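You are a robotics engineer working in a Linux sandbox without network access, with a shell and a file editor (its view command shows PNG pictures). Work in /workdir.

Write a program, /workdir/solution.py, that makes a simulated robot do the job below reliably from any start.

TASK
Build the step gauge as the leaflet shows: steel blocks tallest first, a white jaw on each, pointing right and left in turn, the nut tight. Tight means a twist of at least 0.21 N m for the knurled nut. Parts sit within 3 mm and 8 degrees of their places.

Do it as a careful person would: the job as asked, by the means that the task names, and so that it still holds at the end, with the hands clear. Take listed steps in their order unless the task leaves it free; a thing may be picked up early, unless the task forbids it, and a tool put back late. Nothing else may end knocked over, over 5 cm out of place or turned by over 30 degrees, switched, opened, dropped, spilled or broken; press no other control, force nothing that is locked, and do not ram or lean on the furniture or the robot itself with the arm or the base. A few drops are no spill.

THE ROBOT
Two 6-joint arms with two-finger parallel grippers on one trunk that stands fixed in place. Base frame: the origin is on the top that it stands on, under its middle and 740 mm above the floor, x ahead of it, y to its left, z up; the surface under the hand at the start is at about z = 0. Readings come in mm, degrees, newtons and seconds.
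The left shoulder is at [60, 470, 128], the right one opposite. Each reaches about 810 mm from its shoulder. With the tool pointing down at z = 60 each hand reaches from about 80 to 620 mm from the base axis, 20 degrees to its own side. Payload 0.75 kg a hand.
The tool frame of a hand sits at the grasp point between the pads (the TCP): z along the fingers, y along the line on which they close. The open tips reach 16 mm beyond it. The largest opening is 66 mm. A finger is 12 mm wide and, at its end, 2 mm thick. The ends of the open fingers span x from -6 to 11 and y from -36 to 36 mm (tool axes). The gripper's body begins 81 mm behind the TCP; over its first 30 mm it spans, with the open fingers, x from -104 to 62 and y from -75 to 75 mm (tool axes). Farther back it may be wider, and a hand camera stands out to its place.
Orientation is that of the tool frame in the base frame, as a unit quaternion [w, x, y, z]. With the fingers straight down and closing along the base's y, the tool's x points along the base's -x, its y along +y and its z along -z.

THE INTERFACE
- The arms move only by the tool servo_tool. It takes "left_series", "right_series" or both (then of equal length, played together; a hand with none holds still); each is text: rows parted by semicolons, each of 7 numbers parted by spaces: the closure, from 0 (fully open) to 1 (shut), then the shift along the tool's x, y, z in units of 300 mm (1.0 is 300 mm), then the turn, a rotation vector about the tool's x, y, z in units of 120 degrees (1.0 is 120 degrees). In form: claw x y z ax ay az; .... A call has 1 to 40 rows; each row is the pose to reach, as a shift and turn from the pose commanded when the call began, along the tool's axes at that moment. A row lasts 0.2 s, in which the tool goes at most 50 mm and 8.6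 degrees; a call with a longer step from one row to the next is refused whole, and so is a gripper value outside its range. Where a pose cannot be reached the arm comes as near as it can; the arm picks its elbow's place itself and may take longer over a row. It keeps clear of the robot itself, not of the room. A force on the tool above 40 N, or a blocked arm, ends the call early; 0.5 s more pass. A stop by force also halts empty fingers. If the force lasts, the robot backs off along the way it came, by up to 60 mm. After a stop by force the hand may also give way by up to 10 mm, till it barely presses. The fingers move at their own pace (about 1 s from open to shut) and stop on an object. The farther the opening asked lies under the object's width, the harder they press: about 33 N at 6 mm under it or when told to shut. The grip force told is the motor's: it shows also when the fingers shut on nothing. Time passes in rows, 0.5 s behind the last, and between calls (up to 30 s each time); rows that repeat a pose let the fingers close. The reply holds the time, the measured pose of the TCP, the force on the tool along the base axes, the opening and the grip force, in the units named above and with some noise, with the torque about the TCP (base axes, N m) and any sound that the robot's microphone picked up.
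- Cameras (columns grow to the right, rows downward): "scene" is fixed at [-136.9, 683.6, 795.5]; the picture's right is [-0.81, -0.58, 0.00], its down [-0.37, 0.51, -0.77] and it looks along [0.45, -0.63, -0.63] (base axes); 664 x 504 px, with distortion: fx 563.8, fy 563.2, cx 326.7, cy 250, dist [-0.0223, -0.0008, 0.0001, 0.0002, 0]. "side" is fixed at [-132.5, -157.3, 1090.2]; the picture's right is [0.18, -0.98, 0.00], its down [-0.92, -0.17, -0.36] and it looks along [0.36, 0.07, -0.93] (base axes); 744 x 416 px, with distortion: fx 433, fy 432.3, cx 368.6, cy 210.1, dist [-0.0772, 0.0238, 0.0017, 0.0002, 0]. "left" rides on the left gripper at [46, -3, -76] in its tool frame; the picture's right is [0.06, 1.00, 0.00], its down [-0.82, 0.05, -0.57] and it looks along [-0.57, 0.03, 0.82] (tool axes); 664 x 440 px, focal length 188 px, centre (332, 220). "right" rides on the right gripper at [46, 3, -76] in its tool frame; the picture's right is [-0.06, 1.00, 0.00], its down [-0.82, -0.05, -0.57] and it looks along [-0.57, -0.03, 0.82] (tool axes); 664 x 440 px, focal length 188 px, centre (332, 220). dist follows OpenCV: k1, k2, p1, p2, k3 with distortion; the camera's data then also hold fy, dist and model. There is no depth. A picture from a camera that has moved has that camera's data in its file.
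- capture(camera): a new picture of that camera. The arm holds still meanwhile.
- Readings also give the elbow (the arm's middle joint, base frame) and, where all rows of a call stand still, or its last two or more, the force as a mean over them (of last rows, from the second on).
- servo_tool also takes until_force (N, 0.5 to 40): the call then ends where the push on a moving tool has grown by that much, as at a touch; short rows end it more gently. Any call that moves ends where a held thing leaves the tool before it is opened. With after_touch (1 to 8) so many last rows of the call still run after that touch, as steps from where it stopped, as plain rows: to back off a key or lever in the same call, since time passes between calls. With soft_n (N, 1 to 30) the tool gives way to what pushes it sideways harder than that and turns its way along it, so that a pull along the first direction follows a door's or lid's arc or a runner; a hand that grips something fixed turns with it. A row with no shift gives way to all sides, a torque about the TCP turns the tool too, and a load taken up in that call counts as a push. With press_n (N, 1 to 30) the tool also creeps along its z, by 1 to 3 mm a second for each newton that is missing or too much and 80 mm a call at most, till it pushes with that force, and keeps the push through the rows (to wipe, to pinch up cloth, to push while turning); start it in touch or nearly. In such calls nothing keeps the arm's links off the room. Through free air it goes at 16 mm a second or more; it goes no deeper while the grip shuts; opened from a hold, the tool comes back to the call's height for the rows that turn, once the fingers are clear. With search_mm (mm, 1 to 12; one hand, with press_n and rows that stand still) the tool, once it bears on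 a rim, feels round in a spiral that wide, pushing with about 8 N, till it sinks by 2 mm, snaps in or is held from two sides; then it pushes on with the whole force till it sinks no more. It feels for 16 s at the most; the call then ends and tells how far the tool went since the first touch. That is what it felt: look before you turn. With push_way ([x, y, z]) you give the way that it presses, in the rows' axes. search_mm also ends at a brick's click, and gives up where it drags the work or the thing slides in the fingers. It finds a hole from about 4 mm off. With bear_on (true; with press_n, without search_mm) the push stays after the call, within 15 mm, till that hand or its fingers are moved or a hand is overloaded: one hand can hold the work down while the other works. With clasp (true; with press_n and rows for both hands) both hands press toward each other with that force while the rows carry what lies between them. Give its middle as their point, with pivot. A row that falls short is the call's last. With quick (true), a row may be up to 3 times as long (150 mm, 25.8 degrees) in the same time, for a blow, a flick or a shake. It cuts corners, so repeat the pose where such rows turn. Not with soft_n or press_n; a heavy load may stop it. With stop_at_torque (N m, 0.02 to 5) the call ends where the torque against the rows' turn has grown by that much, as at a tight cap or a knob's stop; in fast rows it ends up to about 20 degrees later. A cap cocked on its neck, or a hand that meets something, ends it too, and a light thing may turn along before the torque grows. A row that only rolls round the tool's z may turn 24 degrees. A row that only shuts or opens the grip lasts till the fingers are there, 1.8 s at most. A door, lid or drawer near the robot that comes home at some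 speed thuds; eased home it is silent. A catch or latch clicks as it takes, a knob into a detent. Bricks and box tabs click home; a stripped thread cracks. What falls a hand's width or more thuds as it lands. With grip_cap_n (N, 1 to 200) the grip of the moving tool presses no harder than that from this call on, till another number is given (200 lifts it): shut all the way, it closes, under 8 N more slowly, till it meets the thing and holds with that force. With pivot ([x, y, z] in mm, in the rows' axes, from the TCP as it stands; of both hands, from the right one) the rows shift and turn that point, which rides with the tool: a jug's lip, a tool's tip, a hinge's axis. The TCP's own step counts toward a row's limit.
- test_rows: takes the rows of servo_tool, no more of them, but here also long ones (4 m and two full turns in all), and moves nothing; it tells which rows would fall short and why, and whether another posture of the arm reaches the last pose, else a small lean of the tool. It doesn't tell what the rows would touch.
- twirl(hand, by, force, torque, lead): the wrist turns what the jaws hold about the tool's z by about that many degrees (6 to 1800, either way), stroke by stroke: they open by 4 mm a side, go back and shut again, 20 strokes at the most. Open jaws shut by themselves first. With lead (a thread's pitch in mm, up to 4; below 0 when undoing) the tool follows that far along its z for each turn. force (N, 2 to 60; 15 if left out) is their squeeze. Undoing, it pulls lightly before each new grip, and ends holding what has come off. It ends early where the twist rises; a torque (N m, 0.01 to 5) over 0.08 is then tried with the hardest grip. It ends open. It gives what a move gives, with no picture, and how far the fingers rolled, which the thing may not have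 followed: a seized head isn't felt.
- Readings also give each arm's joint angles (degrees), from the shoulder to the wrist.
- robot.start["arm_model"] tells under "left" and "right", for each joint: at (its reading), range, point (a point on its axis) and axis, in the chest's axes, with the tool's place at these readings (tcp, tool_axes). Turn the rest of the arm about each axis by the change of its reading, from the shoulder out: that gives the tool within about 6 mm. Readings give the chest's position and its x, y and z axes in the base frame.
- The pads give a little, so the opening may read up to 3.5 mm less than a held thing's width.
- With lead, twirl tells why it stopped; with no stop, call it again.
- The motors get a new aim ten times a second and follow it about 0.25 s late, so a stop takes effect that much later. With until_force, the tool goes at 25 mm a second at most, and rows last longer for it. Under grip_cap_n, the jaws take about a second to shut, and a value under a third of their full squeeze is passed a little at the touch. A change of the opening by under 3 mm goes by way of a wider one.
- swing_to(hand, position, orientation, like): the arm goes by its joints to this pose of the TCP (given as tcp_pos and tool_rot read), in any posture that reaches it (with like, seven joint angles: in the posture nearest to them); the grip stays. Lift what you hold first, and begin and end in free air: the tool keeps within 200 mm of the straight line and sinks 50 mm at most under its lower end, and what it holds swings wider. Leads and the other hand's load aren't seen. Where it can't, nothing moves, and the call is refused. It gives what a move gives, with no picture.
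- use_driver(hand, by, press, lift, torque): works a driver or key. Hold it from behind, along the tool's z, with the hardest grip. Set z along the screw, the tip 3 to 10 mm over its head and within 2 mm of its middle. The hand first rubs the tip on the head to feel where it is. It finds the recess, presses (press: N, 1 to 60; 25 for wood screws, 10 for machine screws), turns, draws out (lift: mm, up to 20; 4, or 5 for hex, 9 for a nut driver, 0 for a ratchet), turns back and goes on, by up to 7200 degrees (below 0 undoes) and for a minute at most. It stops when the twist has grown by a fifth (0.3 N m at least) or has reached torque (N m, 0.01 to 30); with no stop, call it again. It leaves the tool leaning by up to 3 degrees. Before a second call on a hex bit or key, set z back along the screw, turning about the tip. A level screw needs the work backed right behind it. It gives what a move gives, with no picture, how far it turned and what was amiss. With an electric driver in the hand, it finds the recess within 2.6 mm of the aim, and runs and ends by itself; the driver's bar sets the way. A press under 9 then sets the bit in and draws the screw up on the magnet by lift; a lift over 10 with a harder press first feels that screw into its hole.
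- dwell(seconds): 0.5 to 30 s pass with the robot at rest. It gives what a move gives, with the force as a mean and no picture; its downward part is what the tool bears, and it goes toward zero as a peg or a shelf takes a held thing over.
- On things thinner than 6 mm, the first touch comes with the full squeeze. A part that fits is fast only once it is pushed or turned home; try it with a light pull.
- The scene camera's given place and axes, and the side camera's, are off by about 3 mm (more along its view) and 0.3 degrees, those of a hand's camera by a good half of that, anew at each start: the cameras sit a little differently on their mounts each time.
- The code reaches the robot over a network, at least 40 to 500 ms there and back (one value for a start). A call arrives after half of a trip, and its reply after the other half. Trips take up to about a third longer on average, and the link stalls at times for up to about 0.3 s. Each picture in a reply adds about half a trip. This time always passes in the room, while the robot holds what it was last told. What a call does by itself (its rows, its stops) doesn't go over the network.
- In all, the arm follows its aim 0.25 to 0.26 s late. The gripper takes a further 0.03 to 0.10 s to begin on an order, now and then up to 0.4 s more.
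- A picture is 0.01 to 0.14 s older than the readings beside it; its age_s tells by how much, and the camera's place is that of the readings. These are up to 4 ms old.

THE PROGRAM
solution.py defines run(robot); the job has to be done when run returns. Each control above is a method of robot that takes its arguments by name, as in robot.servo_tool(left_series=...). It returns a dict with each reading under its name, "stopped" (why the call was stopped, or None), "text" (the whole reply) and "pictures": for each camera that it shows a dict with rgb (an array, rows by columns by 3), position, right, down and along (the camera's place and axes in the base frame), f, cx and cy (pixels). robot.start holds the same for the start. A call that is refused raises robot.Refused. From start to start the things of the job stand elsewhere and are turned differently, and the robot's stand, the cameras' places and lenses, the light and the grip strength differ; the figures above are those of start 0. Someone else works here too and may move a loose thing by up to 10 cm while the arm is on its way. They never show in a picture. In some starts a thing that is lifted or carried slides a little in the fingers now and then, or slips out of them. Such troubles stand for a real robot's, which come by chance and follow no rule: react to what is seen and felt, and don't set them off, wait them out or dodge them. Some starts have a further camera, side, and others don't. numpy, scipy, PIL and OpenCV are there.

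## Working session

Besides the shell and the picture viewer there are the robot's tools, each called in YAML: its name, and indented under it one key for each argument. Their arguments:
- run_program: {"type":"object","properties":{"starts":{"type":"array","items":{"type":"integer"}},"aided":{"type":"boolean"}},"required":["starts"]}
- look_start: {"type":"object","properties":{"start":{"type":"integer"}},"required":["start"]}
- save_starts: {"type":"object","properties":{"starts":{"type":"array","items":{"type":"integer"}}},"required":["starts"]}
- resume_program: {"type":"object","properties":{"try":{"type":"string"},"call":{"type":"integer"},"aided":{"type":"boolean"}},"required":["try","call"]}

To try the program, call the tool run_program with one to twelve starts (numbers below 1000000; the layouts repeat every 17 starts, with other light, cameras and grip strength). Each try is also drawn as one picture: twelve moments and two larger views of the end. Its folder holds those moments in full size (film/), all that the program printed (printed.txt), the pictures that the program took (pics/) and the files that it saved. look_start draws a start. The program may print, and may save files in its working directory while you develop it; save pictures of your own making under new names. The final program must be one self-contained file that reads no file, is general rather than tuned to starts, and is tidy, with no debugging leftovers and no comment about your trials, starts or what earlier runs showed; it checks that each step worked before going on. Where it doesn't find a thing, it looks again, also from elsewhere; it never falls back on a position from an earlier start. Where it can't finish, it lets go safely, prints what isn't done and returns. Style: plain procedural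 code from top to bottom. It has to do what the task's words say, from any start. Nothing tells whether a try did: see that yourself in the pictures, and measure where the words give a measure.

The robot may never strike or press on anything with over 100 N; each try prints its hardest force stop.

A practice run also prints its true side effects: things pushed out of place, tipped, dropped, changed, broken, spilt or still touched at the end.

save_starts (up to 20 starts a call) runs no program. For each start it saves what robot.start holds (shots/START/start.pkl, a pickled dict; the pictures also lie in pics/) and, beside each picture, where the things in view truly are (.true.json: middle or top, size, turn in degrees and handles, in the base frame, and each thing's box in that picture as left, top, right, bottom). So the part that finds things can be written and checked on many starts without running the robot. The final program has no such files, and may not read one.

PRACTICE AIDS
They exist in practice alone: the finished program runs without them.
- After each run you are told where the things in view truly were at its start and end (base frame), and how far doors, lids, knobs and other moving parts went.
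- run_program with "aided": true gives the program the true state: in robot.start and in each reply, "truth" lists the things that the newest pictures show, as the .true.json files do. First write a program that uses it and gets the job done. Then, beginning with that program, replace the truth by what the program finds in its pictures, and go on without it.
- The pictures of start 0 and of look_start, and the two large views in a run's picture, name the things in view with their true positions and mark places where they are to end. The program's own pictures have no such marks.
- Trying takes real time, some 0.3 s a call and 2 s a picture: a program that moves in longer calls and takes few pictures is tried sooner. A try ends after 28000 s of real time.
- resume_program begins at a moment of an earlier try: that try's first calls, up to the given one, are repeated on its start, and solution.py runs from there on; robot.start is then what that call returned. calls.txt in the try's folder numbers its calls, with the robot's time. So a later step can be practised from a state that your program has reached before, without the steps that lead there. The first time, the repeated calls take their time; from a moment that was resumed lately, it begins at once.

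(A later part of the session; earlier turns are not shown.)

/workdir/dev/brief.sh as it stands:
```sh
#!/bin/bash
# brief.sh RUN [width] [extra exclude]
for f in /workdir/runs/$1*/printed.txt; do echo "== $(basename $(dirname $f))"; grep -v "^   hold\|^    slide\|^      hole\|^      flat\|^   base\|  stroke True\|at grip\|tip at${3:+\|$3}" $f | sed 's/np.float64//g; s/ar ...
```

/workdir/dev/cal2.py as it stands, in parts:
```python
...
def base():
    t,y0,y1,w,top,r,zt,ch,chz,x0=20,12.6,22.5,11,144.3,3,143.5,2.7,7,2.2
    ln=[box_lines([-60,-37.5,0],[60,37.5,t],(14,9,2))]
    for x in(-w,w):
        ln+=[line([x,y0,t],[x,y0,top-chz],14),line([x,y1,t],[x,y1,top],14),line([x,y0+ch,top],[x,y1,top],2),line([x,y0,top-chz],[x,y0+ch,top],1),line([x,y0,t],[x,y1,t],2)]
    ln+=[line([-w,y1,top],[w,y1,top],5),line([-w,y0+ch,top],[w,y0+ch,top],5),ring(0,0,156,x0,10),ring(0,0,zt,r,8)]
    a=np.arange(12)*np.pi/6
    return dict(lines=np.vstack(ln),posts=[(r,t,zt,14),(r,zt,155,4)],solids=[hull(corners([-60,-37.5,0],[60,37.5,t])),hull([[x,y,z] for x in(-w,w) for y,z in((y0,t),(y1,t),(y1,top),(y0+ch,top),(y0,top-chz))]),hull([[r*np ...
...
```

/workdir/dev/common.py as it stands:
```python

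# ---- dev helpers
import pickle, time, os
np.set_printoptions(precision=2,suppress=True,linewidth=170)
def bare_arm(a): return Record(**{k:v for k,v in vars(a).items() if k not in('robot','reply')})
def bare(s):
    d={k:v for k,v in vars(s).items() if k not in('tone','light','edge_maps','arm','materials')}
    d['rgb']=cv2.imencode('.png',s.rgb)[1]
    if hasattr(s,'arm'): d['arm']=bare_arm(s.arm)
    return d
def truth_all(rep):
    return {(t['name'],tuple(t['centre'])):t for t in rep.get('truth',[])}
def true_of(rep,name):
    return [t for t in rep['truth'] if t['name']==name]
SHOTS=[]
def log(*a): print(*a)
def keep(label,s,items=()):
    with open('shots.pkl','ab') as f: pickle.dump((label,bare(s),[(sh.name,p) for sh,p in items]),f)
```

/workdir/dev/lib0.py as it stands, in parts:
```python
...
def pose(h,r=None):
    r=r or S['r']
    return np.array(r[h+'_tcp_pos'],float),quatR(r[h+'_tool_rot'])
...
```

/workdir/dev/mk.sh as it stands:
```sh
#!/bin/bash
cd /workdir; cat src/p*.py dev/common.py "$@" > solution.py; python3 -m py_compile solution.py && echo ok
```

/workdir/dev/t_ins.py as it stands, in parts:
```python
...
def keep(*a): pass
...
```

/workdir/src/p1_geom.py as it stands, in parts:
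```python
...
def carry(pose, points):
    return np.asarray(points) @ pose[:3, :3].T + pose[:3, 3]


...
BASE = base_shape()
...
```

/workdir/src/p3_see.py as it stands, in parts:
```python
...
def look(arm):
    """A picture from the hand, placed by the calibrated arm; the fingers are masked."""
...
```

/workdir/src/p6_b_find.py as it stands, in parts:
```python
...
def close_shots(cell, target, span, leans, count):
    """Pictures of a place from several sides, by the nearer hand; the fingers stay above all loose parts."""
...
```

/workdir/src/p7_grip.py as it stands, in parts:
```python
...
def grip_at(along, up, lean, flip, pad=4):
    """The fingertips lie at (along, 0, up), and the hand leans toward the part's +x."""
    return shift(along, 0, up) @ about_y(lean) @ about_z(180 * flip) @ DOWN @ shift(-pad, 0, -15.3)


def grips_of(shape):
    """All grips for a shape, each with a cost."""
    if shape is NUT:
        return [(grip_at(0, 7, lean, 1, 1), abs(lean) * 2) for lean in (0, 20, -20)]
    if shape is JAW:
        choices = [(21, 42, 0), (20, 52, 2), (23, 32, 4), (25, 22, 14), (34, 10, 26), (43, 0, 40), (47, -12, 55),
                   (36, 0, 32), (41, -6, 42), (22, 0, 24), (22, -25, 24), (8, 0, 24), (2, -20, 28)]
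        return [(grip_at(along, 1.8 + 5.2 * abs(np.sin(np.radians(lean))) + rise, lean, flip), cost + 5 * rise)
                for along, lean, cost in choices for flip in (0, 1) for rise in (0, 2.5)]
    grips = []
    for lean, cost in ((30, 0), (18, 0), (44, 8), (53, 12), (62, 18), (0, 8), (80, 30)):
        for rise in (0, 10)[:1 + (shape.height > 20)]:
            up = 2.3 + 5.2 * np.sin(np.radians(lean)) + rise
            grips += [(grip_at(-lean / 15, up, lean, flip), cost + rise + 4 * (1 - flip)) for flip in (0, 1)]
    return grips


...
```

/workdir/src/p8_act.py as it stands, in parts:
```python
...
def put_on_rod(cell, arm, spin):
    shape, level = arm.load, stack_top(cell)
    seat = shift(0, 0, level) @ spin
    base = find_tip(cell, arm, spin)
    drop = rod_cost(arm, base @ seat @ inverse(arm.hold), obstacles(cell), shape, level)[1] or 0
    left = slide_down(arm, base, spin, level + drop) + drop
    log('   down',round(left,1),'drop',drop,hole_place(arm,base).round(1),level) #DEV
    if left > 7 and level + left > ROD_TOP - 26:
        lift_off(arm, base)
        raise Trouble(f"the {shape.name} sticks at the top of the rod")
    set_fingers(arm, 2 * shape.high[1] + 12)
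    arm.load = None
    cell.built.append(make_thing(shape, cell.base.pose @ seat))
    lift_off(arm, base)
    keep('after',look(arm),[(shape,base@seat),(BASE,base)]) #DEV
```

```bash
cd /workdir && ls runs | tail -4 && grep -n "def bearing\|def wiggle\|STIFFNESS" src/*.py && python3 - <<'E'
def sub(f,a,b,n=1):
    s=open(f).read(); assert s.count(a)>=1,(f,a); open(f,'w').write(s.replace(a,b) if n==0 else s.replace(a,b,n))
sub('src/p7_grip.py','''            grips += [(grip_at(-lean / 15, up, lean, flip), cost + rise + 4 * (1 - flip)) for flip in (0, 1)]
''','''            end_on = 4 + 14 * (10 < lean < 50)  # unflipped, the camera sees one face only and hardly any tilt
            grips += [(grip_at(-lean / 15, up, lean, flip), cost + rise + end_on * (1 - flip)) for flip in (0, 1)]
''')
sub('src/p8_act.py','''    keep('after',look(arm),[(shape,base@seat),(BASE,base)]) #DEV
''','''    keep('after',look(arm),[(shape,base@seat),(BASE,base)]) #DEV
    for s in close_shots(cell,carry(cell.base.pose,(0,0,level+10)),170,(45,58),2) if len(cell.built)%3==2 else []: keep('stack',s,[(shape,cell.base.pose@seat),(BASE,cell.base.pose)]) #DEV
''')
E
dev/mk.sh
```

```text
028_start51
029_start51
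030_start51
031_start55
src/p2_arm.py:9:STIFFNESS = np.array([70, 220, 230, 18, 60, 10])  # N m per radian
src/p8_act.py:176:def bearing(arm, tool, force):
src/p8_act.py:180:    return joints - force * np.degrees(np.degrees(rises) / 1000 / STIFFNESS)
src/p8_act.py:183:def wiggle(arm, tool, radius, force=0):
ok
```

```bash
cd /workdir && python3 - <<'E'
s=open('dev/common.py').read()
s=s.replace("def log(*a): print(*a)\n","""import builtins
def log(*a):
    with open('log.txt','a') as f: builtins.print(*a,file=f)
def print(*a): log(*a); builtins.print(*a)
""")
open('dev/common.py','w').write(s)
E
sed -i 's#/printed.txt#/log.txt#' dev/brief.sh; dev/mk.sh
```

```text
ok
```

run_program:
  starts: [69,70,54,56,58,59,62,66]

```text
start 69: the program ran to its end; ended at 2030 s after 806 calls; force stops 0; side effects: none; picture: runs/032_start69/film.png
truly, at the start (base frame, mm): step gauge base middle [192.0, 52.0, 78.0], turned -148.0 degrees; thirty millimetre block middle [410.0, 155.0, 27.0], turned -130.0 degrees; ceramic jaw middle [200.0, -163.0, 5.0], turned -15.0 degrees; twenty-four millimetre block middle [252.0, 280.0, 12.0], turned -98.0 degrees; ceramic jaw middle [291.0, -75.0, 5.0], turned -12.0 degrees; eighteen millimetre block middle [401.0, 231.0, 21.0], turned 116.0 degrees; ceramic jaw middle [379.0, -64.0, 5.0], turned 158.0 degrees; twelve millimetre block middle [253.0, 152.0, 6.0], turned 43.0 degrees; ceramic jaw middle [451.0, -138.0, 16.0], turned 116.0 degrees; knurled nut middle [433.0, -291.0, 9.0], turned -15.0 degrees; jaw board middle [356.0, -177.0, 8.0], turned -94.0 degrees; block board middle [367.0, 226.0, 6.0], turned -93.0 degrees; step gauge leaflet middle [605.0, 17.0, 133.0], turned -87.0 degrees
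truly, at the end (base frame, mm): step gauge base middle [192.0, 51.0, 78.0], turned -148.0 degrees; thirty millimetre block middle [192.0, 51.0, 37.0], turned 122.0 degrees; ceramic jaw middle [210.0, 63.0, 141.0], turned 31.0 degrees; twenty-four millimetre block middle [192.0, 51.0, 74.0], turned 122.0 degrees; ceramic jaw middle [173.0, 40.0, 57.0], turned -149.0 degrees; eighteen millimetre block middle [192.0, 51.0, 105.0], turned 32.0 degrees; ceramic jaw middle [173.0, 40.0, 119.0], turned -148.0 degrees; twelve millimetre block middle [192.0, 51.0, 130.0], turned 121.0 degrees; ceramic jaw middle [210.0, 63.0, 91.0], turned 32.0 degrees; knurled nut middle [192.0, 51.0, 155.0], turned 162.0 degrees; block board middle [370.0, 222.0, 6.0], turned -93.0 degrees; jaw board middle [355.0, -177.0, 8.0], turned -94.0 degrees
Trying again: the right arm was stopped on its way.
Trying again: the jaw has left the fingers.
Trying again: the jaw is not where it was.
The nut is tight with about 0.31 N m.
The step gauge is built.

start 70: the program ran to its end; ended at 1885 s after 815 calls; force stops 0; side effects: none; picture: runs/032_start70/film.png
truly, at the start (base frame, mm): step gauge base middle [236.0, 18.0, 78.0], turned 22.0 degrees; thirty millimetre block middle [327.0, 240.0, 27.0], turned -78.0 degrees; ceramic jaw middle [131.0, -238.0, 17.0], turned 30.0 degrees; twenty-four millimetre block middle [141.0, 309.0, 12.0], turned -129.0 degrees; ceramic jaw middle [159.0, -101.0, 9.0], turned -117.0 degrees; eighteen millimetre block middle [328.0, 306.0, 21.0], turned 59.0 degrees; ceramic jaw middle [268.0, -158.0, 18.0], turned -155.0 degrees; twelve millimetre block middle [92.0, 148.0, 6.0], turned -174.0 degrees; ceramic jaw middle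 [400.0, -237.0, 5.0], turned 125.0 degrees; knurled nut middle [26.0, -229.0, 9.0], turned -179.0 degrees; block board middle [284.0, 263.0, 6.0], turned -72.0 degrees; jaw board middle [170.0, -189.0, 8.0], turned -83.0 degrees
truly, at the end (base frame, mm): step gauge base middle [236.0, 18.0, 78.0], turned 22.0 degrees; thirty millimetre block middle [236.0, 18.0, 37.0], turned -69.0 degrees; ceramic jaw middle [257.0, 25.0, 57.0], turned 20.0 degrees; twenty-four millimetre block middle [236.0, 18.0, 74.0], turned 111.0 degrees; ceramic jaw middle [215.0, 10.0, 91.0], turned -159.0 degrees; eighteen millimetre block middle [236.0, 18.0, 105.0], turned -159.0 degrees; ceramic jaw middle [215.0, 10.0, 141.0], turned -161.0 degrees; twelve millimetre block middle [236.0, 17.0, 130.0], turned -160.0 degrees; ceramic jaw middle [256.0, 25.0, 119.0], turned 21.0 degrees; knurled nut middle [236.0, 18.0, 155.0], turned -71.0 degrees; block board middle [284.0, 263.0, 6.0], turned -72.0 degrees; jaw board middle [170.0, -189.0, 8.0], turned -83.0 degrees
The nut is tight with about 0.29 N m.
The step gauge is built.

start 54: the program ran to its end; ended at 1560 s after 701 calls; force stops 0; side effects: none; picture: runs/032_start54/film.png
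truly, at the start (base frame, mm): step gauge base middle [112.0, 134.0, 78.0], turned -97.0 degrees; thirty millimetre block middle [365.0, 212.0, 15.0], turned 91.0 degrees; ceramic jaw middle [205.0, -49.0, 15.0], turned 93.0 degrees; twenty-four millimetre block middle [315.0, 371.0, 24.0], turned -66.0 degrees; ceramic jaw middle [295.0, -23.0, 16.0], turned -120.0 degrees; eighteen millimetre block middle [322.0, 316.0, 21.0], turned -2.0 degrees; ceramic jaw middle [325.0, -152.0, 9.0], turned -27.0 degrees; twelve millimetre block middle [421.0, 234.0, 6.0], turned 120.0 degrees; ceramic jaw middle [376.0, -30.0, 14.0], turned -144.0 degrees; knurled nut middle [203.0, -276.0, 9.0], turned -39.0 degrees; jaw board middle [309.0, -72.0, 8.0], turned -101.0 degrees; block board middle [334.0, 364.0, 6.0], turned -117.0 degrees; step gauge leaflet middle [621.0, 65.0, 133.0], turned -80.0 degrees
truly, at the end (base frame, mm): step gauge base middle [113.0, 132.0, 78.0], turned -97.0 degrees; thirty millimetre block middle [113.0, 132.0, 37.0], turned 84.0 degrees; ceramic jaw middle [116.0, 153.0, 141.0], turned 81.0 degrees; twenty-four millimetre block middle [113.0, 132.0, 74.0], turned 83.0 degrees; ceramic jaw middle [110.0, 110.0, 57.0], turned -97.0 degrees; eighteen millimetre block middle [113.0, 132.0, 105.0], turned -97.0 degrees; ceramic jaw middle [110.0, 110.0, 119.0], turned -97.0 degrees; twelve millimetre block middle [113.0, 132.0, 130.0], turned 83.0 degrees; ceramic jaw middle [116.0, 153.0, 91.0], turned 83.0 degrees; knurled nut middle [113.0, 132.0, 155.0], turned 7.0 degrees; block board middle [336.0, 364.0, 6.0], turned -117.0 degrees
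The nut is tight with about 0.28 N m.
The step gauge is built.

start 56: the program ran to its end; ended at 1560 s after 728 calls; force stops 0; side effects: none; picture: runs/032_start56/film.png
truly, at the start (base frame, mm): step gauge base middle [265.0, 110.0, 78.0], turned 96.0 degrees; thirty millimetre block middle [434.0, 304.0, 12.0], turned -174.0 degrees; ceramic jaw middle [189.0, -52.0, 9.0], turned 154.0 degrees; twenty-four millimetre block middle [203.0, 313.0, 12.0], turned 8.0 degrees; ceramic jaw middle [260.0, -28.0, 5.0], turned -80.0 degrees; eighteen millimetre block middle [302.0, 389.0, 21.0], turned -97.0 degrees; ceramic jaw middle [366.0, -74.0, 14.0], turned -66.0 degrees; twelve millimetre block middle [195.0, 260.0, 6.0], turned 144.0 degrees; ceramic jaw middle [388.0, -208.0, 10.0], turned 125.0 degrees; knurled nut middle [153.0, -149.0, 9.0], turned 129.0 degrees; step gauge leaflet middle [551.0, 69.0, 133.0], turned -90.0 degrees; jaw board middle [300.0, -130.0, 8.0], turned -90.0 degrees; block board middle [322.0, 345.0, 6.0], turned -83.0 degrees
truly, at the end (base frame, mm): step gauge base middle [266.0, 110.0, 78.0], turned 96.0 degrees; thirty millimetre block middle [266.0, 110.0, 37.0], turned -175.0 degrees; ceramic jaw middle [264.0, 131.0, 57.0], turned 95.0 degrees; twenty-four millimetre block middle [266.0, 109.0, 74.0], turned 5.0 degrees; ceramic jaw middle [265.0, 131.0, 119.0], turned 93.0 degrees; eighteen millimetre block middle [266.0, 109.0, 105.0], turned 5.0 degrees; ceramic jaw middle [267.0, 88.0, 141.0], turned -87.0 degrees; twelve millimetre block middle [266.0, 110.0, 130.0], turned 95.0 degrees; ceramic jaw middle [268.0, 88.0, 91.0], turned -85.0 degrees; knurled nut middle [266.0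, 110.0, 155.0], turned -131.0 degrees; block board middle [323.0, 345.0, 6.0], turned -83.0 degrees; jaw board middle [300.0, -130.0, 8.0], turned -90.0 degrees
The nut is tight with about 0.30 N m.
The step gauge is built.

start 58: the program ran to its end; ended at 1828 s after 800 calls; force stops 0; side effects: none; picture: runs/032_start58/film.png
truly, at the start (base frame, mm): step gauge base middle [274.0, 139.0, 78.0], turned 77.0 degrees; thirty millimetre block middle [347.0, 286.0, 27.0], turned 127.0 degrees; ceramic jaw middle [176.0, -110.0, 14.0], turned -170.0 degrees; twenty-four millimetre block middle [183.0, 378.0, 12.0], turned 82.0 degrees; ceramic jaw middle [261.0, -36.0, 5.0], turned -122.0 degrees; eighteen millimetre block middle [304.0, 434.0, 9.0], turned 1.0 degrees; ceramic jaw middle [357.0, -34.0, 5.0], turned 21.0 degrees; twelve millimetre block middle [65.0, 240.0, 6.0], turned -65.0 degrees; ceramic jaw middle [395.0, -131.0, 13.0], turned -11.0 degrees; knurled nut middle [349.0, -232.0, 9.0], turned -145.0 degrees; step gauge leaflet middle [550.0, 153.0, 133.0], turned -85.0 degrees; jaw board middle [300.0, -130.0, 8.0], turned -90.0 degrees; block board middle [288.0, 330.0, 6.0], turned -92.0 degrees
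truly, at the end (base frame, mm): step gauge base middle [267.0, 139.0, 78.0], turned 75.0 degrees; thirty millimetre block middle [267.0, 139.0, 37.0], turned -105.0 degrees; ceramic jaw middle [261.0, 119.0, 91.0], turned -106.0 degrees; twenty-four millimetre block middle [267.0, 139.0, 74.0], turned 75.0 degrees; ceramic jaw middle [274.0, 160.0, 57.0], turned 73.0 degrees; eighteen millimetre block middle [268.0, 140.0, 105.0], turned 74.0 degrees; ceramic jaw middle [273.0, 160.0, 119.0], turned 74.0 degrees; twelve millimetre block middle [267.0, 139.0, 130.0], turned 75.0 degrees; ceramic jaw middle [261.0, 119.0, 141.0], turned -107.0 degrees; knurled nut middle [267.0, 139.0, 155.0], turned -129.0 degrees; block board middle [288.0, 330.0, 6.0], turned -92.0 degrees; jaw board middle [300.0, -126.0, 8.0], turned -89.0 degrees
Trying again: the fingers did not get the jaw.
The nut is tight with about 0.28 N m.
The step gauge is built.

start 59: the program ran to its end; ended at 2995 s after 1252 calls; force stops 0; side effects: none; picture: runs/032_start59/film.png
truly, at the start (base frame, mm): step gauge base middle [149.0, 83.0, 78.0], turned -60.0 degrees; thirty millimetre block middle [333.0, 261.0, 15.0], turned -121.0 degrees; ceramic jaw middle [140.0, -237.0, 15.0], turned 58.0 degrees; twenty-four millimetre block middle [205.0, 415.0, 24.0], turned 85.0 degrees; ceramic jaw middle [263.0, -250.0, 5.0], turned 55.0 degrees; eighteen millimetre block middle [289.0, 350.0, 12.0], turned 166.0 degrees; ceramic jaw middle [294.0, -41.0, 5.0], turned 12.0 degrees; twelve millimetre block middle [280.0, 190.0, 6.0], turned 55.0 degrees; ceramic jaw middle [375.0, -51.0, 5.0], turned 87.0 degrees; knurled nut middle [223.0, -287.0, 9.0], turned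 -139.0 degrees; step gauge leaflet middle [543.0, 130.0, 133.0], turned -94.0 degrees; jaw board middle [229.0, -172.0, 8.0], turned -62.0 degrees; block board middle [195.0, 352.0, 6.0], turned -90.0 degrees
truly, at the end (base frame, mm): step gauge base middle [165.0, 79.0, 78.0], turned -72.0 degrees; thirty millimetre block middle [165.0, 78.0, 37.0], turned 18.0 degrees; ceramic jaw middle [172.0, 58.0, 57.0], turned -71.0 degrees; twenty-four millimetre block middle [165.0, 79.0, 74.0], turned 17.0 degrees; ceramic jaw middle [158.0, 99.0, 140.0], turned 108.0 degrees; eighteen millimetre block middle [165.0, 78.0, 105.0], turned 18.0 degrees; ceramic jaw middle [172.0, 57.0, 119.0], turned -72.0 degrees; twelve millimetre block middle [165.0, 78.0, 130.0], turned -162.0 degrees; ceramic jaw middle [158.0, 99.0, 91.0], turned 108.0 degrees; knurled nut middle [165.0, 79.0, 158.0], turned 167.0 degrees; block board middle [195.0, 352.0, 6.0], turned -90.0 degrees; jaw board middle [229.0, -172.0, 8.0], turned -62.0 degrees
Trying again: the right arm was stopped on its way.
Trying again: the right arm was stopped on its way.
Trying again: the right arm was stopped on its way.
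Trying again: the right arm was stopped on its way.
Trying again: the right arm was stopped on its way.
Trying again: the right arm was stopped on its way.
Trying again: the nut is not on the rod.
Trying again: the right arm was stopped on its way.
Trying again: the right arm was stopped on its way.
Trying again: the right arm was stopped on its way.
Trying again: the right arm was stopped on its way.
Stopped: the nut could not be put on.
Not put on: nut.

start 62: the program ran to its end; ended at 3110 s after 1272 calls; force stops 0; side effects: none; picture: runs/032_start62/film.png
truly, at the start (base frame, mm): step gauge base middle [217.0, 40.0, 78.0], turned 54.0 degrees; thirty millimetre block middle [485.0, 253.0, 12.0], turned -140.0 degrees; ceramic jaw middle [212.0, -155.0, 5.0], turned -42.0 degrees; twenty-four millimetre block middle [245.0, 310.0, 12.0], turned 24.0 degrees; ceramic jaw middle [313.0, -234.0, 13.0], turned -122.0 degrees; eighteen millimetre block middle [466.0, 351.0, 15.0], turned 92.0 degrees; ceramic jaw middle [424.0, -214.0, 15.0], turned 162.0 degrees; twelve millimetre block middle [301.0, 205.0, 6.0], turned 75.0 degrees; ceramic jaw middle [448.0, -82.0, 5.0], turned -27.0 degrees; knurled nut middle [341.0, -319.0, 9.0], turned 150.0 degrees; jaw board middle [359.0, -170.0, 8.0], turned -85.0 degrees; step gauge leaflet middle [627.0, 39.0, 133.0], turned -90.0 degrees; block board middle [381.0, 349.0, 6.0], turned -78.0 degrees
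truly, at the end (base frame, mm): step gauge base middle [144.0, -38.0, 28.0], turned -9.0 degrees; thirty millimetre block middle [150.0, 1.0, 35.0], turned -9.0 degrees; ceramic jaw middle [159.0, -82.0, 21.0], turned -9.0 degrees; twenty-four millimetre block middle [144.0, -35.0, 29.0], turned 80.0 degrees; ceramic jaw middle [120.0, -48.0, 25.0], turned 171.0 degrees; eighteen millimetre block middle [140.0, -65.0, 23.0], turned 171.0 degrees; ceramic jaw middle [168.0, -21.0, 31.0], turned -9.0 degrees; twelve millimetre block middle [136.0, -89.0, 19.0], turned 85.0 degrees; ceramic jaw middle [112.0, -96.0, 18.0], turned 171.0 degrees; knurled nut middle [132.0, -113.0, 15.0], turned 5.0 degrees; jaw board middle [359.0, -170.0, 8.0], turned -85.0 degrees; block board middle [381.0, 349.0, 6.0], turned -78.0 degrees
Trying again: the right arm was stopped on its way.
Trying again: the right arm was stopped on its way.
Trying again: the right arm was stopped on its way.
Trying again: the nut is not on the rod.
Trying again: the right arm was stopped on its way.
Trying again: the right arm was stopped on its way.
Trying again: the right arm was stopped on its way.
Trying again: the nut cannot be gripped.
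Trying again: the nut cannot be gripped.
Trying again: the nut cannot be gripped.
Trying again: the nut cannot be gripped.
Trying again: the nut cannot be gripped.
Trying again: the nut cannot be gripped.
Trying again: the nut cannot be gripped.
Trying again: the nut cannot be gripped.
Trying again: the nut cannot be gripped.
Stopped: the nut could not be put on.
The hands are not back: the right arm was stopped on its way.
Not put on: nut.

start 66: the program ran to its end; ended at 3166 s after 1307 calls; force stops 0; side effects: none; picture: runs/032_start66/film.png
truly, at the start (base frame, mm): step gauge base middle [338.0, -53.0, 78.0], turned 39.0 degrees; thirty millimetre block middle [283.0, 182.0, 27.0], turned -159.0 degrees; ceramic jaw middle [227.0, -284.0, 9.0], turned 52.0 degrees; twenty-four millimetre block middle [350.0, 320.0, 12.0], turned -148.0 degrees; ceramic jaw middle [296.0, -153.0, 5.0], turned 180.0 degrees; eighteen millimetre block middle [401.0, 350.0, 9.0], turned -44.0 degrees; ceramic jaw middle [382.0, -263.0, 21.0], turned -74.0 degrees; twelve millimetre block middle [228.0, 244.0, 18.0], turned -161.0 degrees; ceramic jaw middle [424.0, -220.0, 21.0], turned -82.0 degrees; knurled nut middle [251.0, -403.0, 9.0], turned -102.0 degrees; jaw board middle [358.0, -270.0, 8.0], turned -74.0 degrees; block board middle [255.0, 205.0, 6.0], turned -93.0 degrees
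truly, at the end (base frame, mm): step gauge base middle [338.0, -53.0, 78.0], turned 39.0 degrees; thirty millimetre block middle [338.0, -53.0, 37.0], turned -141.0 degrees; ceramic jaw middle [355.0, -39.0, 119.0], turned 40.0 degrees; twenty-four millimetre block middle [338.0, -53.0, 74.0], turned -141.0 degrees; ceramic jaw middle [322.0, -67.0, 140.0], turned -140.0 degrees; eighteen millimetre block middle [339.0, -53.0, 105.0], turned 129.0 degrees; ceramic jaw middle [321.0, -66.0, 91.0], turned -142.0 degrees; twelve millimetre block middle [339.0, -53.0, 130.0], turned 40.0 degrees; ceramic jaw middle [355.0, -39.0, 57.0], turned 39.0 degrees; knurled nut middle [375.0, -27.0, 132.0], turned 170.0 degrees; jaw board middle [358.0, -270.0, 8.0], turned -74.0 degrees; block board middle [255.0, 205.0, 6.0], turned -93.0 degrees
Trying again: the nut is not on the rod.
Stopped: the nut could not be put on.
Not put on: nut.
```

```bash
cd /workdir; for s in 59 62 66; do echo "=== $s"; sed -n '/PLAN t[0-9]* nut/,$p' runs/032_start$s/log.txt | grep -v "^      \|at grip" | sed 's/np.float64//g; s/array//g; s/  */ /g; s/\[ /[/g' | cut -c1-105 | head -56; done
```

```text
=== 59
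PLAN t1906 nut [222. -292. 8.] right lean 0 flip 1 cost 14 open 44 relay [330. 0.]
 sight 0.69 [-0. 0. -1.3] [-0.1 0. -0. ]
 hold 0.77 [-1. -0.2 -0.7] tip -1.3 w 26.9
PLAN t1952 nut [330. -0. 9.] left lean 0 flip 1 cost 7 open 44 drop 0
 sight 0.68 [1.3 3.5 -1.6] [-0.1 -0. 0. ]
 hold 0.72 [-1. 0. -0.6] tip -1.5 w 26.7
 base 0.61 [2.4 2.2 154.5] [-0.03 0.4 0.27] from [11. -53. 168.]
 hold 0.77 [0.8 0.1 1.1] tip 6.5 w 26.7
 base 0.63 [2. -0.6 156. ] [-0.01 -0.11 -0.84] from [-1. 27. 177.]
 tip at [2.4 -0.3 0.8]
 aim [0 0] above [-0.2 -0.3 159.6]
 hold 0.79 [0. 0. -0.1] tip 0.3 w 26.7
 depth 2 [-0.3 -0.3 153.7] [1.2 -0.1 152.8] [0.4, -2.2, 0.8]
 nut 0.75 [0.3 0.2 150. ] lean 3.2 t 2020.4
 stroke True J6 152 [-0.24, -0.1, 0.05] [0. 0.3 171.7]
 nut 0.75 [0.6 0.1 148.9] lean 4.8 t 2040.8
 stroke True J6 151 [-0.06, 0.04, 0.06] [5.6 6.8 172.7]
 nut 0.46 [6.5 3.1 152.4] lean 5.2 t 2062.1
 stroke True J6 151 [-0.2, 0.13, 0.04] [12.9 13.6 172.8]
 nut 0.30 [11. 6.1 154.3] lean 5.2 t 2084.0
Trying again: the nut is not on the rod.
 patch 0.79 [150. 111.] [] 
 patch 0.47 [123. 99.] [] 
Trying again: the right arm was stopped on its way.
 patch 0.59 [156. 114.] [] 
 patch 0.77 [147. 114.] [] 
Trying again: the right arm was stopped on its way.
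 patch 0.58 [156. 114.] [] 
 patch 0.76 [147. 114.] [] 
Trying again: the right arm was stopped on its way.
 patch 0.59 [156. 114.] [] 
 patch 0.76 [147. 114.] [] 
Trying again: the right arm was stopped on its way.
 patch 0.60 [156. 114.] [] 
Stopped: the nut could not be put on.
Not put on: nut.
END t2994 cpu 223
=== 62
PLAN t2253 nut [338. -321. 7.] right lean 0 flip 1 cost 22 open 44 drop 0
 sight 0.72 [0.2 -0.1 -0.1] [0.1 0.1 -0. ]
 hold 0.78 [-1.1 -0.2 -1.5] tip -2.9 w 26.9
 base 0.68 [-1.1 0.4 159.2] [0.37 -0.65 1.36] from [-49. 1. 178.]
 hold 0.78 [1.3 -0. -0.8] tip 6.0 w 26.9
 base 0.76 [-0.7 0.7 158.1] [-0.05 -0.71 -0.14] from [1. -12. 176.]
 tip at [-0.8 0.4 2.4]
 aim [0 0] above [-0.1 -0.1 159.5]
 hold 0.80 [-0.1 0.1 0.6] tip 0.3 w 26.9
 depth 2 [-0.2 -0.7 152.8] [0.1 0.4 151.9] [4.0, 13.8, 2.9]
 nut 0.78 [0.8 -0.4 150.6] lean 1.3 t 2315.1
 stroke True J6 152 [-0.23, 0.21, 0.05] [0.6 0.2 171.7]
 nut 0.75 [0.6 -0.3 149. ] lean 2.3 t 2336.1
 stroke True J6 152 [0.22, -0.13, 0.05] [0.3 -0.3 175.4]
 nut 0.78 [1.1 -0.1 149.2] lean 1.5 t 2356.9
 stroke True J6 152 [-0.09, 0.12, 0.01] [1. 0.4 172.7]
 nut 0.75 [0.2 -0.5 146.1] lean 2.3 t 2375.8
 stroke True J6 152 [0.3, -0.12, 0.03] [0.1 -0.8 170.6]
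 nut 0.75 [2.1 -0.3 148.1] lean 2.5 t 2396.5
 stroke True J6 152 [-0.03, 0.15, 0.07] [2. 1.4 173.4]
 nut 0.77 [1.3 -0. 146.5] lean 1.6 t 2418.3
 stroke True J6 152 [0.01, 0.04, 0.06] [1. 0.6 173.5]
 nut 0.74 [0.9 0.1 144.3] lean 3.7 t 2439.2
 stroke True J6 151 [0.14, -0.07, 0.05] [1.1 0.9 173.1]
 nut 0.73 [1.5 0.5 144.1] lean 5.2 t 2461.3
 stroke False J6 -115 [-0.3, 0.02, -0.11] [1.7 -2. 173.4]
 nut 0.78 [1.8 0.4 144.7] lean 2.2 t 2474.3
 twists [0.15, 0.13, 0.13, 0.08, -0.01, -0.02, 0.03, -0.01, 0.02, 0.0, 0.06, -0.03, 0.02, 0.0, 0.04, -0.0
 nut 0.02 [1.9 5.4 143.2] lean 2.1 t 2529.9
Trying again: the nut is not on the rod.
 patch 0.74 [-63. -366.] [] 
 patch 0.73 [213. 66.] [] 
Trying again: the right arm was stopped on its way.
Trying again: the right arm was stopped on its way.
 patch 0.75 [201. 63.] [] 
 patch 0.59 [-63. -369.] [] 
 patch 0.59 [183. 72.] [('jaw', 30, (0.48))] (([161., 54., 17.]), 172, 54)
 patch 0.52 [-69. -399.] [] 
 patch 0.78 [132. -114.] [('nut', 31, (0.47))] (([132., -111., 10.]), 0, 178)
 patch 0.75 [192. -30.] [('jaw', 34, (0.45))] (([170., -11., 16.]), -11, 29)
 patch 0.73 [-63. -366.] [] 
 patch 0.71 [183. -90.] [('jaw', 24, (0.41))] (([162., -75., 10.]), -10, 31)
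 patch 0.71 [84. -93.] [('jaw', 28, (0.43))] (([104., -111., 17.]), 169, 30)
 patch 0.69 [93. -42.] [] 
Trying again: the right arm was stopped on its way.
Trying again: the nut cannot be gripped.
Trying again: the nut cannot be gripped.
Trying again: the nut cannot be gripped.
Trying again: the nut cannot be gripped.
Trying again: the nut cannot be gripped.
Trying again: the nut cannot be gripped.
Trying again: the nut cannot be gripped.
Trying again: the nut cannot be gripped.
Trying again: the nut cannot be gripped.
Stopped: the nut could not be put on.
The hands are not back: the right arm was stopped on its way.
=== 66
PLAN t1339 nut [251. -407. 6.] right lean 0 flip 1 cost 12 open 44 drop 0
 sight 0.74 [0.2 1.4 -0.2] [0.1 0. 0. ]
 hold 0.78 [0.5 -0.3 -2.3] tip -1.3 w 26.2
 base 0.77 [-1.7 1.1 155.7] [0.13 -0.23 -0.18] from [16. -53. 167.]
 hold 0.74 [-0.2 0. 0.6] tip 0.0 w 26.2
 base 0.66 [-0.8 -4. 157.5] [0.61 0.64 0.17] from [1. 30. 179.]
 tip at [-0.7 -3.7 4.1]
 aim [0 0] above [1.2 0.5 158.2]
 hold 0.77 [-0.1 0.1 0.2] tip -0.0 w 26.2
 depth 2 [-0.5 -0.1 151.3] [-0.2 -0. 151.1] [4.4, 7.1, 4.6]
 nut 0.43 [3.9 2. 149.2] lean 0.9 t 1400.0
Trying again: the nut is not on the rod.
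 patch 0.62 [-54. -195.] [] 
 patch 0.61 [-66. -231.] [] 
 patch 0.57 [-66. -390.] [] 
 patch 0.53 [-48. -363.] [] 
 patch 0.49 [-69. -258.] [] 
 patch 0.46 [-69. -369.] [] 
 patch 0.78 [-69. -402.] [] 
 patch 0.50 [-54. -387.] [] 
 patch 0.67 [-60. -378.] [] 
 patch 0.64 [-51. -342.] [('jaw', 31, (0.42))] (([-56., -368., 11.]), 91, 31)
 patch 0.61 [-63. -225.] [] 
 patch 0.61 [-51. -195.] [] 
 patch 0.53 [-69. -261.] [] 
 patch 0.49 [-69. -204.] [] 
 patch 0.45 [-60. -171.] [] 
 patch 0.65 [-60. -228.] [] 
 patch 0.63 [-69. -195.] [] 
 patch 0.57 [-48. -195.] [] 
 patch 0.55 [-66. -258.] [] 
 patch 0.63 [-60. -225.] [] 
 patch 0.61 [-69. -195.] [] 
 patch 0.53 [-66. -258.] [] 
 patch 0.47 [-48. -195.] [] 
 patch 0.46 [-63. -171.] [] 
 patch 0.64 [-60. -228.] [] 
 patch 0.61 [-69. -195.] [] 
 patch 0.53 [-66. -255.] [] 
 patch 0.46 [-48. -198.] [] 
Stopped: the nut could not be put on.
Not put on: nut.
END t3165 cpu 285
```

```bash
cd /workdir && for s in 69 59 62; do echo "=== $s"; grep -B3 -m3 "stopped on" runs/032_start$s/log.txt | sed 's/np.float64//g; s/array//g; s/  */ /g; s/\[ /[/g' | cut -c1-105; done; grep -h "END" runs/032*/log.txt; grep -v "servo_tool$\|capture$" runs/032_start62/calls.txt | head
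```

```text
=== 69
PLAN t680 jaw [374. -66. 5.] right lean 32 flip 1 cost 15 open 42 drop 0
 sight 0.87 [0.4 0.9 0.1] [0.1 -0.1 0.2]
 at grip [0.1 0.9 -0.5] [1.8, 2.5, 0.4] None
Trying again: the right arm was stopped on its way.
=== 59
block board 1.68 0.87
 hole [(12.2), (-7.3)]
 patch 0.95 [138. -240.] [('jaw', 120, (0.86))] (([141., -242., 15.]), 58, 25)
Trying again: the right arm was stopped on its way.
Trying again: the right arm was stopped on its way.
Trying again: the right arm was stopped on its way.
=== 62
 hole [(6.9), (-2.1), (1.0)]
 patch 0.76 [300. 204.] [('30 ', -5, (0.26)), ('24 ', 8, (0.37)), ('18 ', 19, (0.43)), ('12 ', 51, (0.59)
 patch 0.73 [-66. -372.] [] 
Trying again: the right arm was stopped on its way.
--
 flat 0.64 70
 hole [(4.2), (1.0), (0.5)]
 patch 0.75 [483. 252.] [('30 ', 70, (0.64)), ('24 ', 37, (0.48)), ('18 ', 21, (0.41)), ('12 ', 17, (0.39
Trying again: the right arm was stopped on its way.
Trying again: the right arm was stopped on its way.
END t1560 cpu 96
END t1559 cpu 109
END t1827 cpu 144
END t2994 cpu 223
END t3110 cpu 274
END t3165 cpu 285
END t2030 cpu 131
END t1884 cpu 158
```

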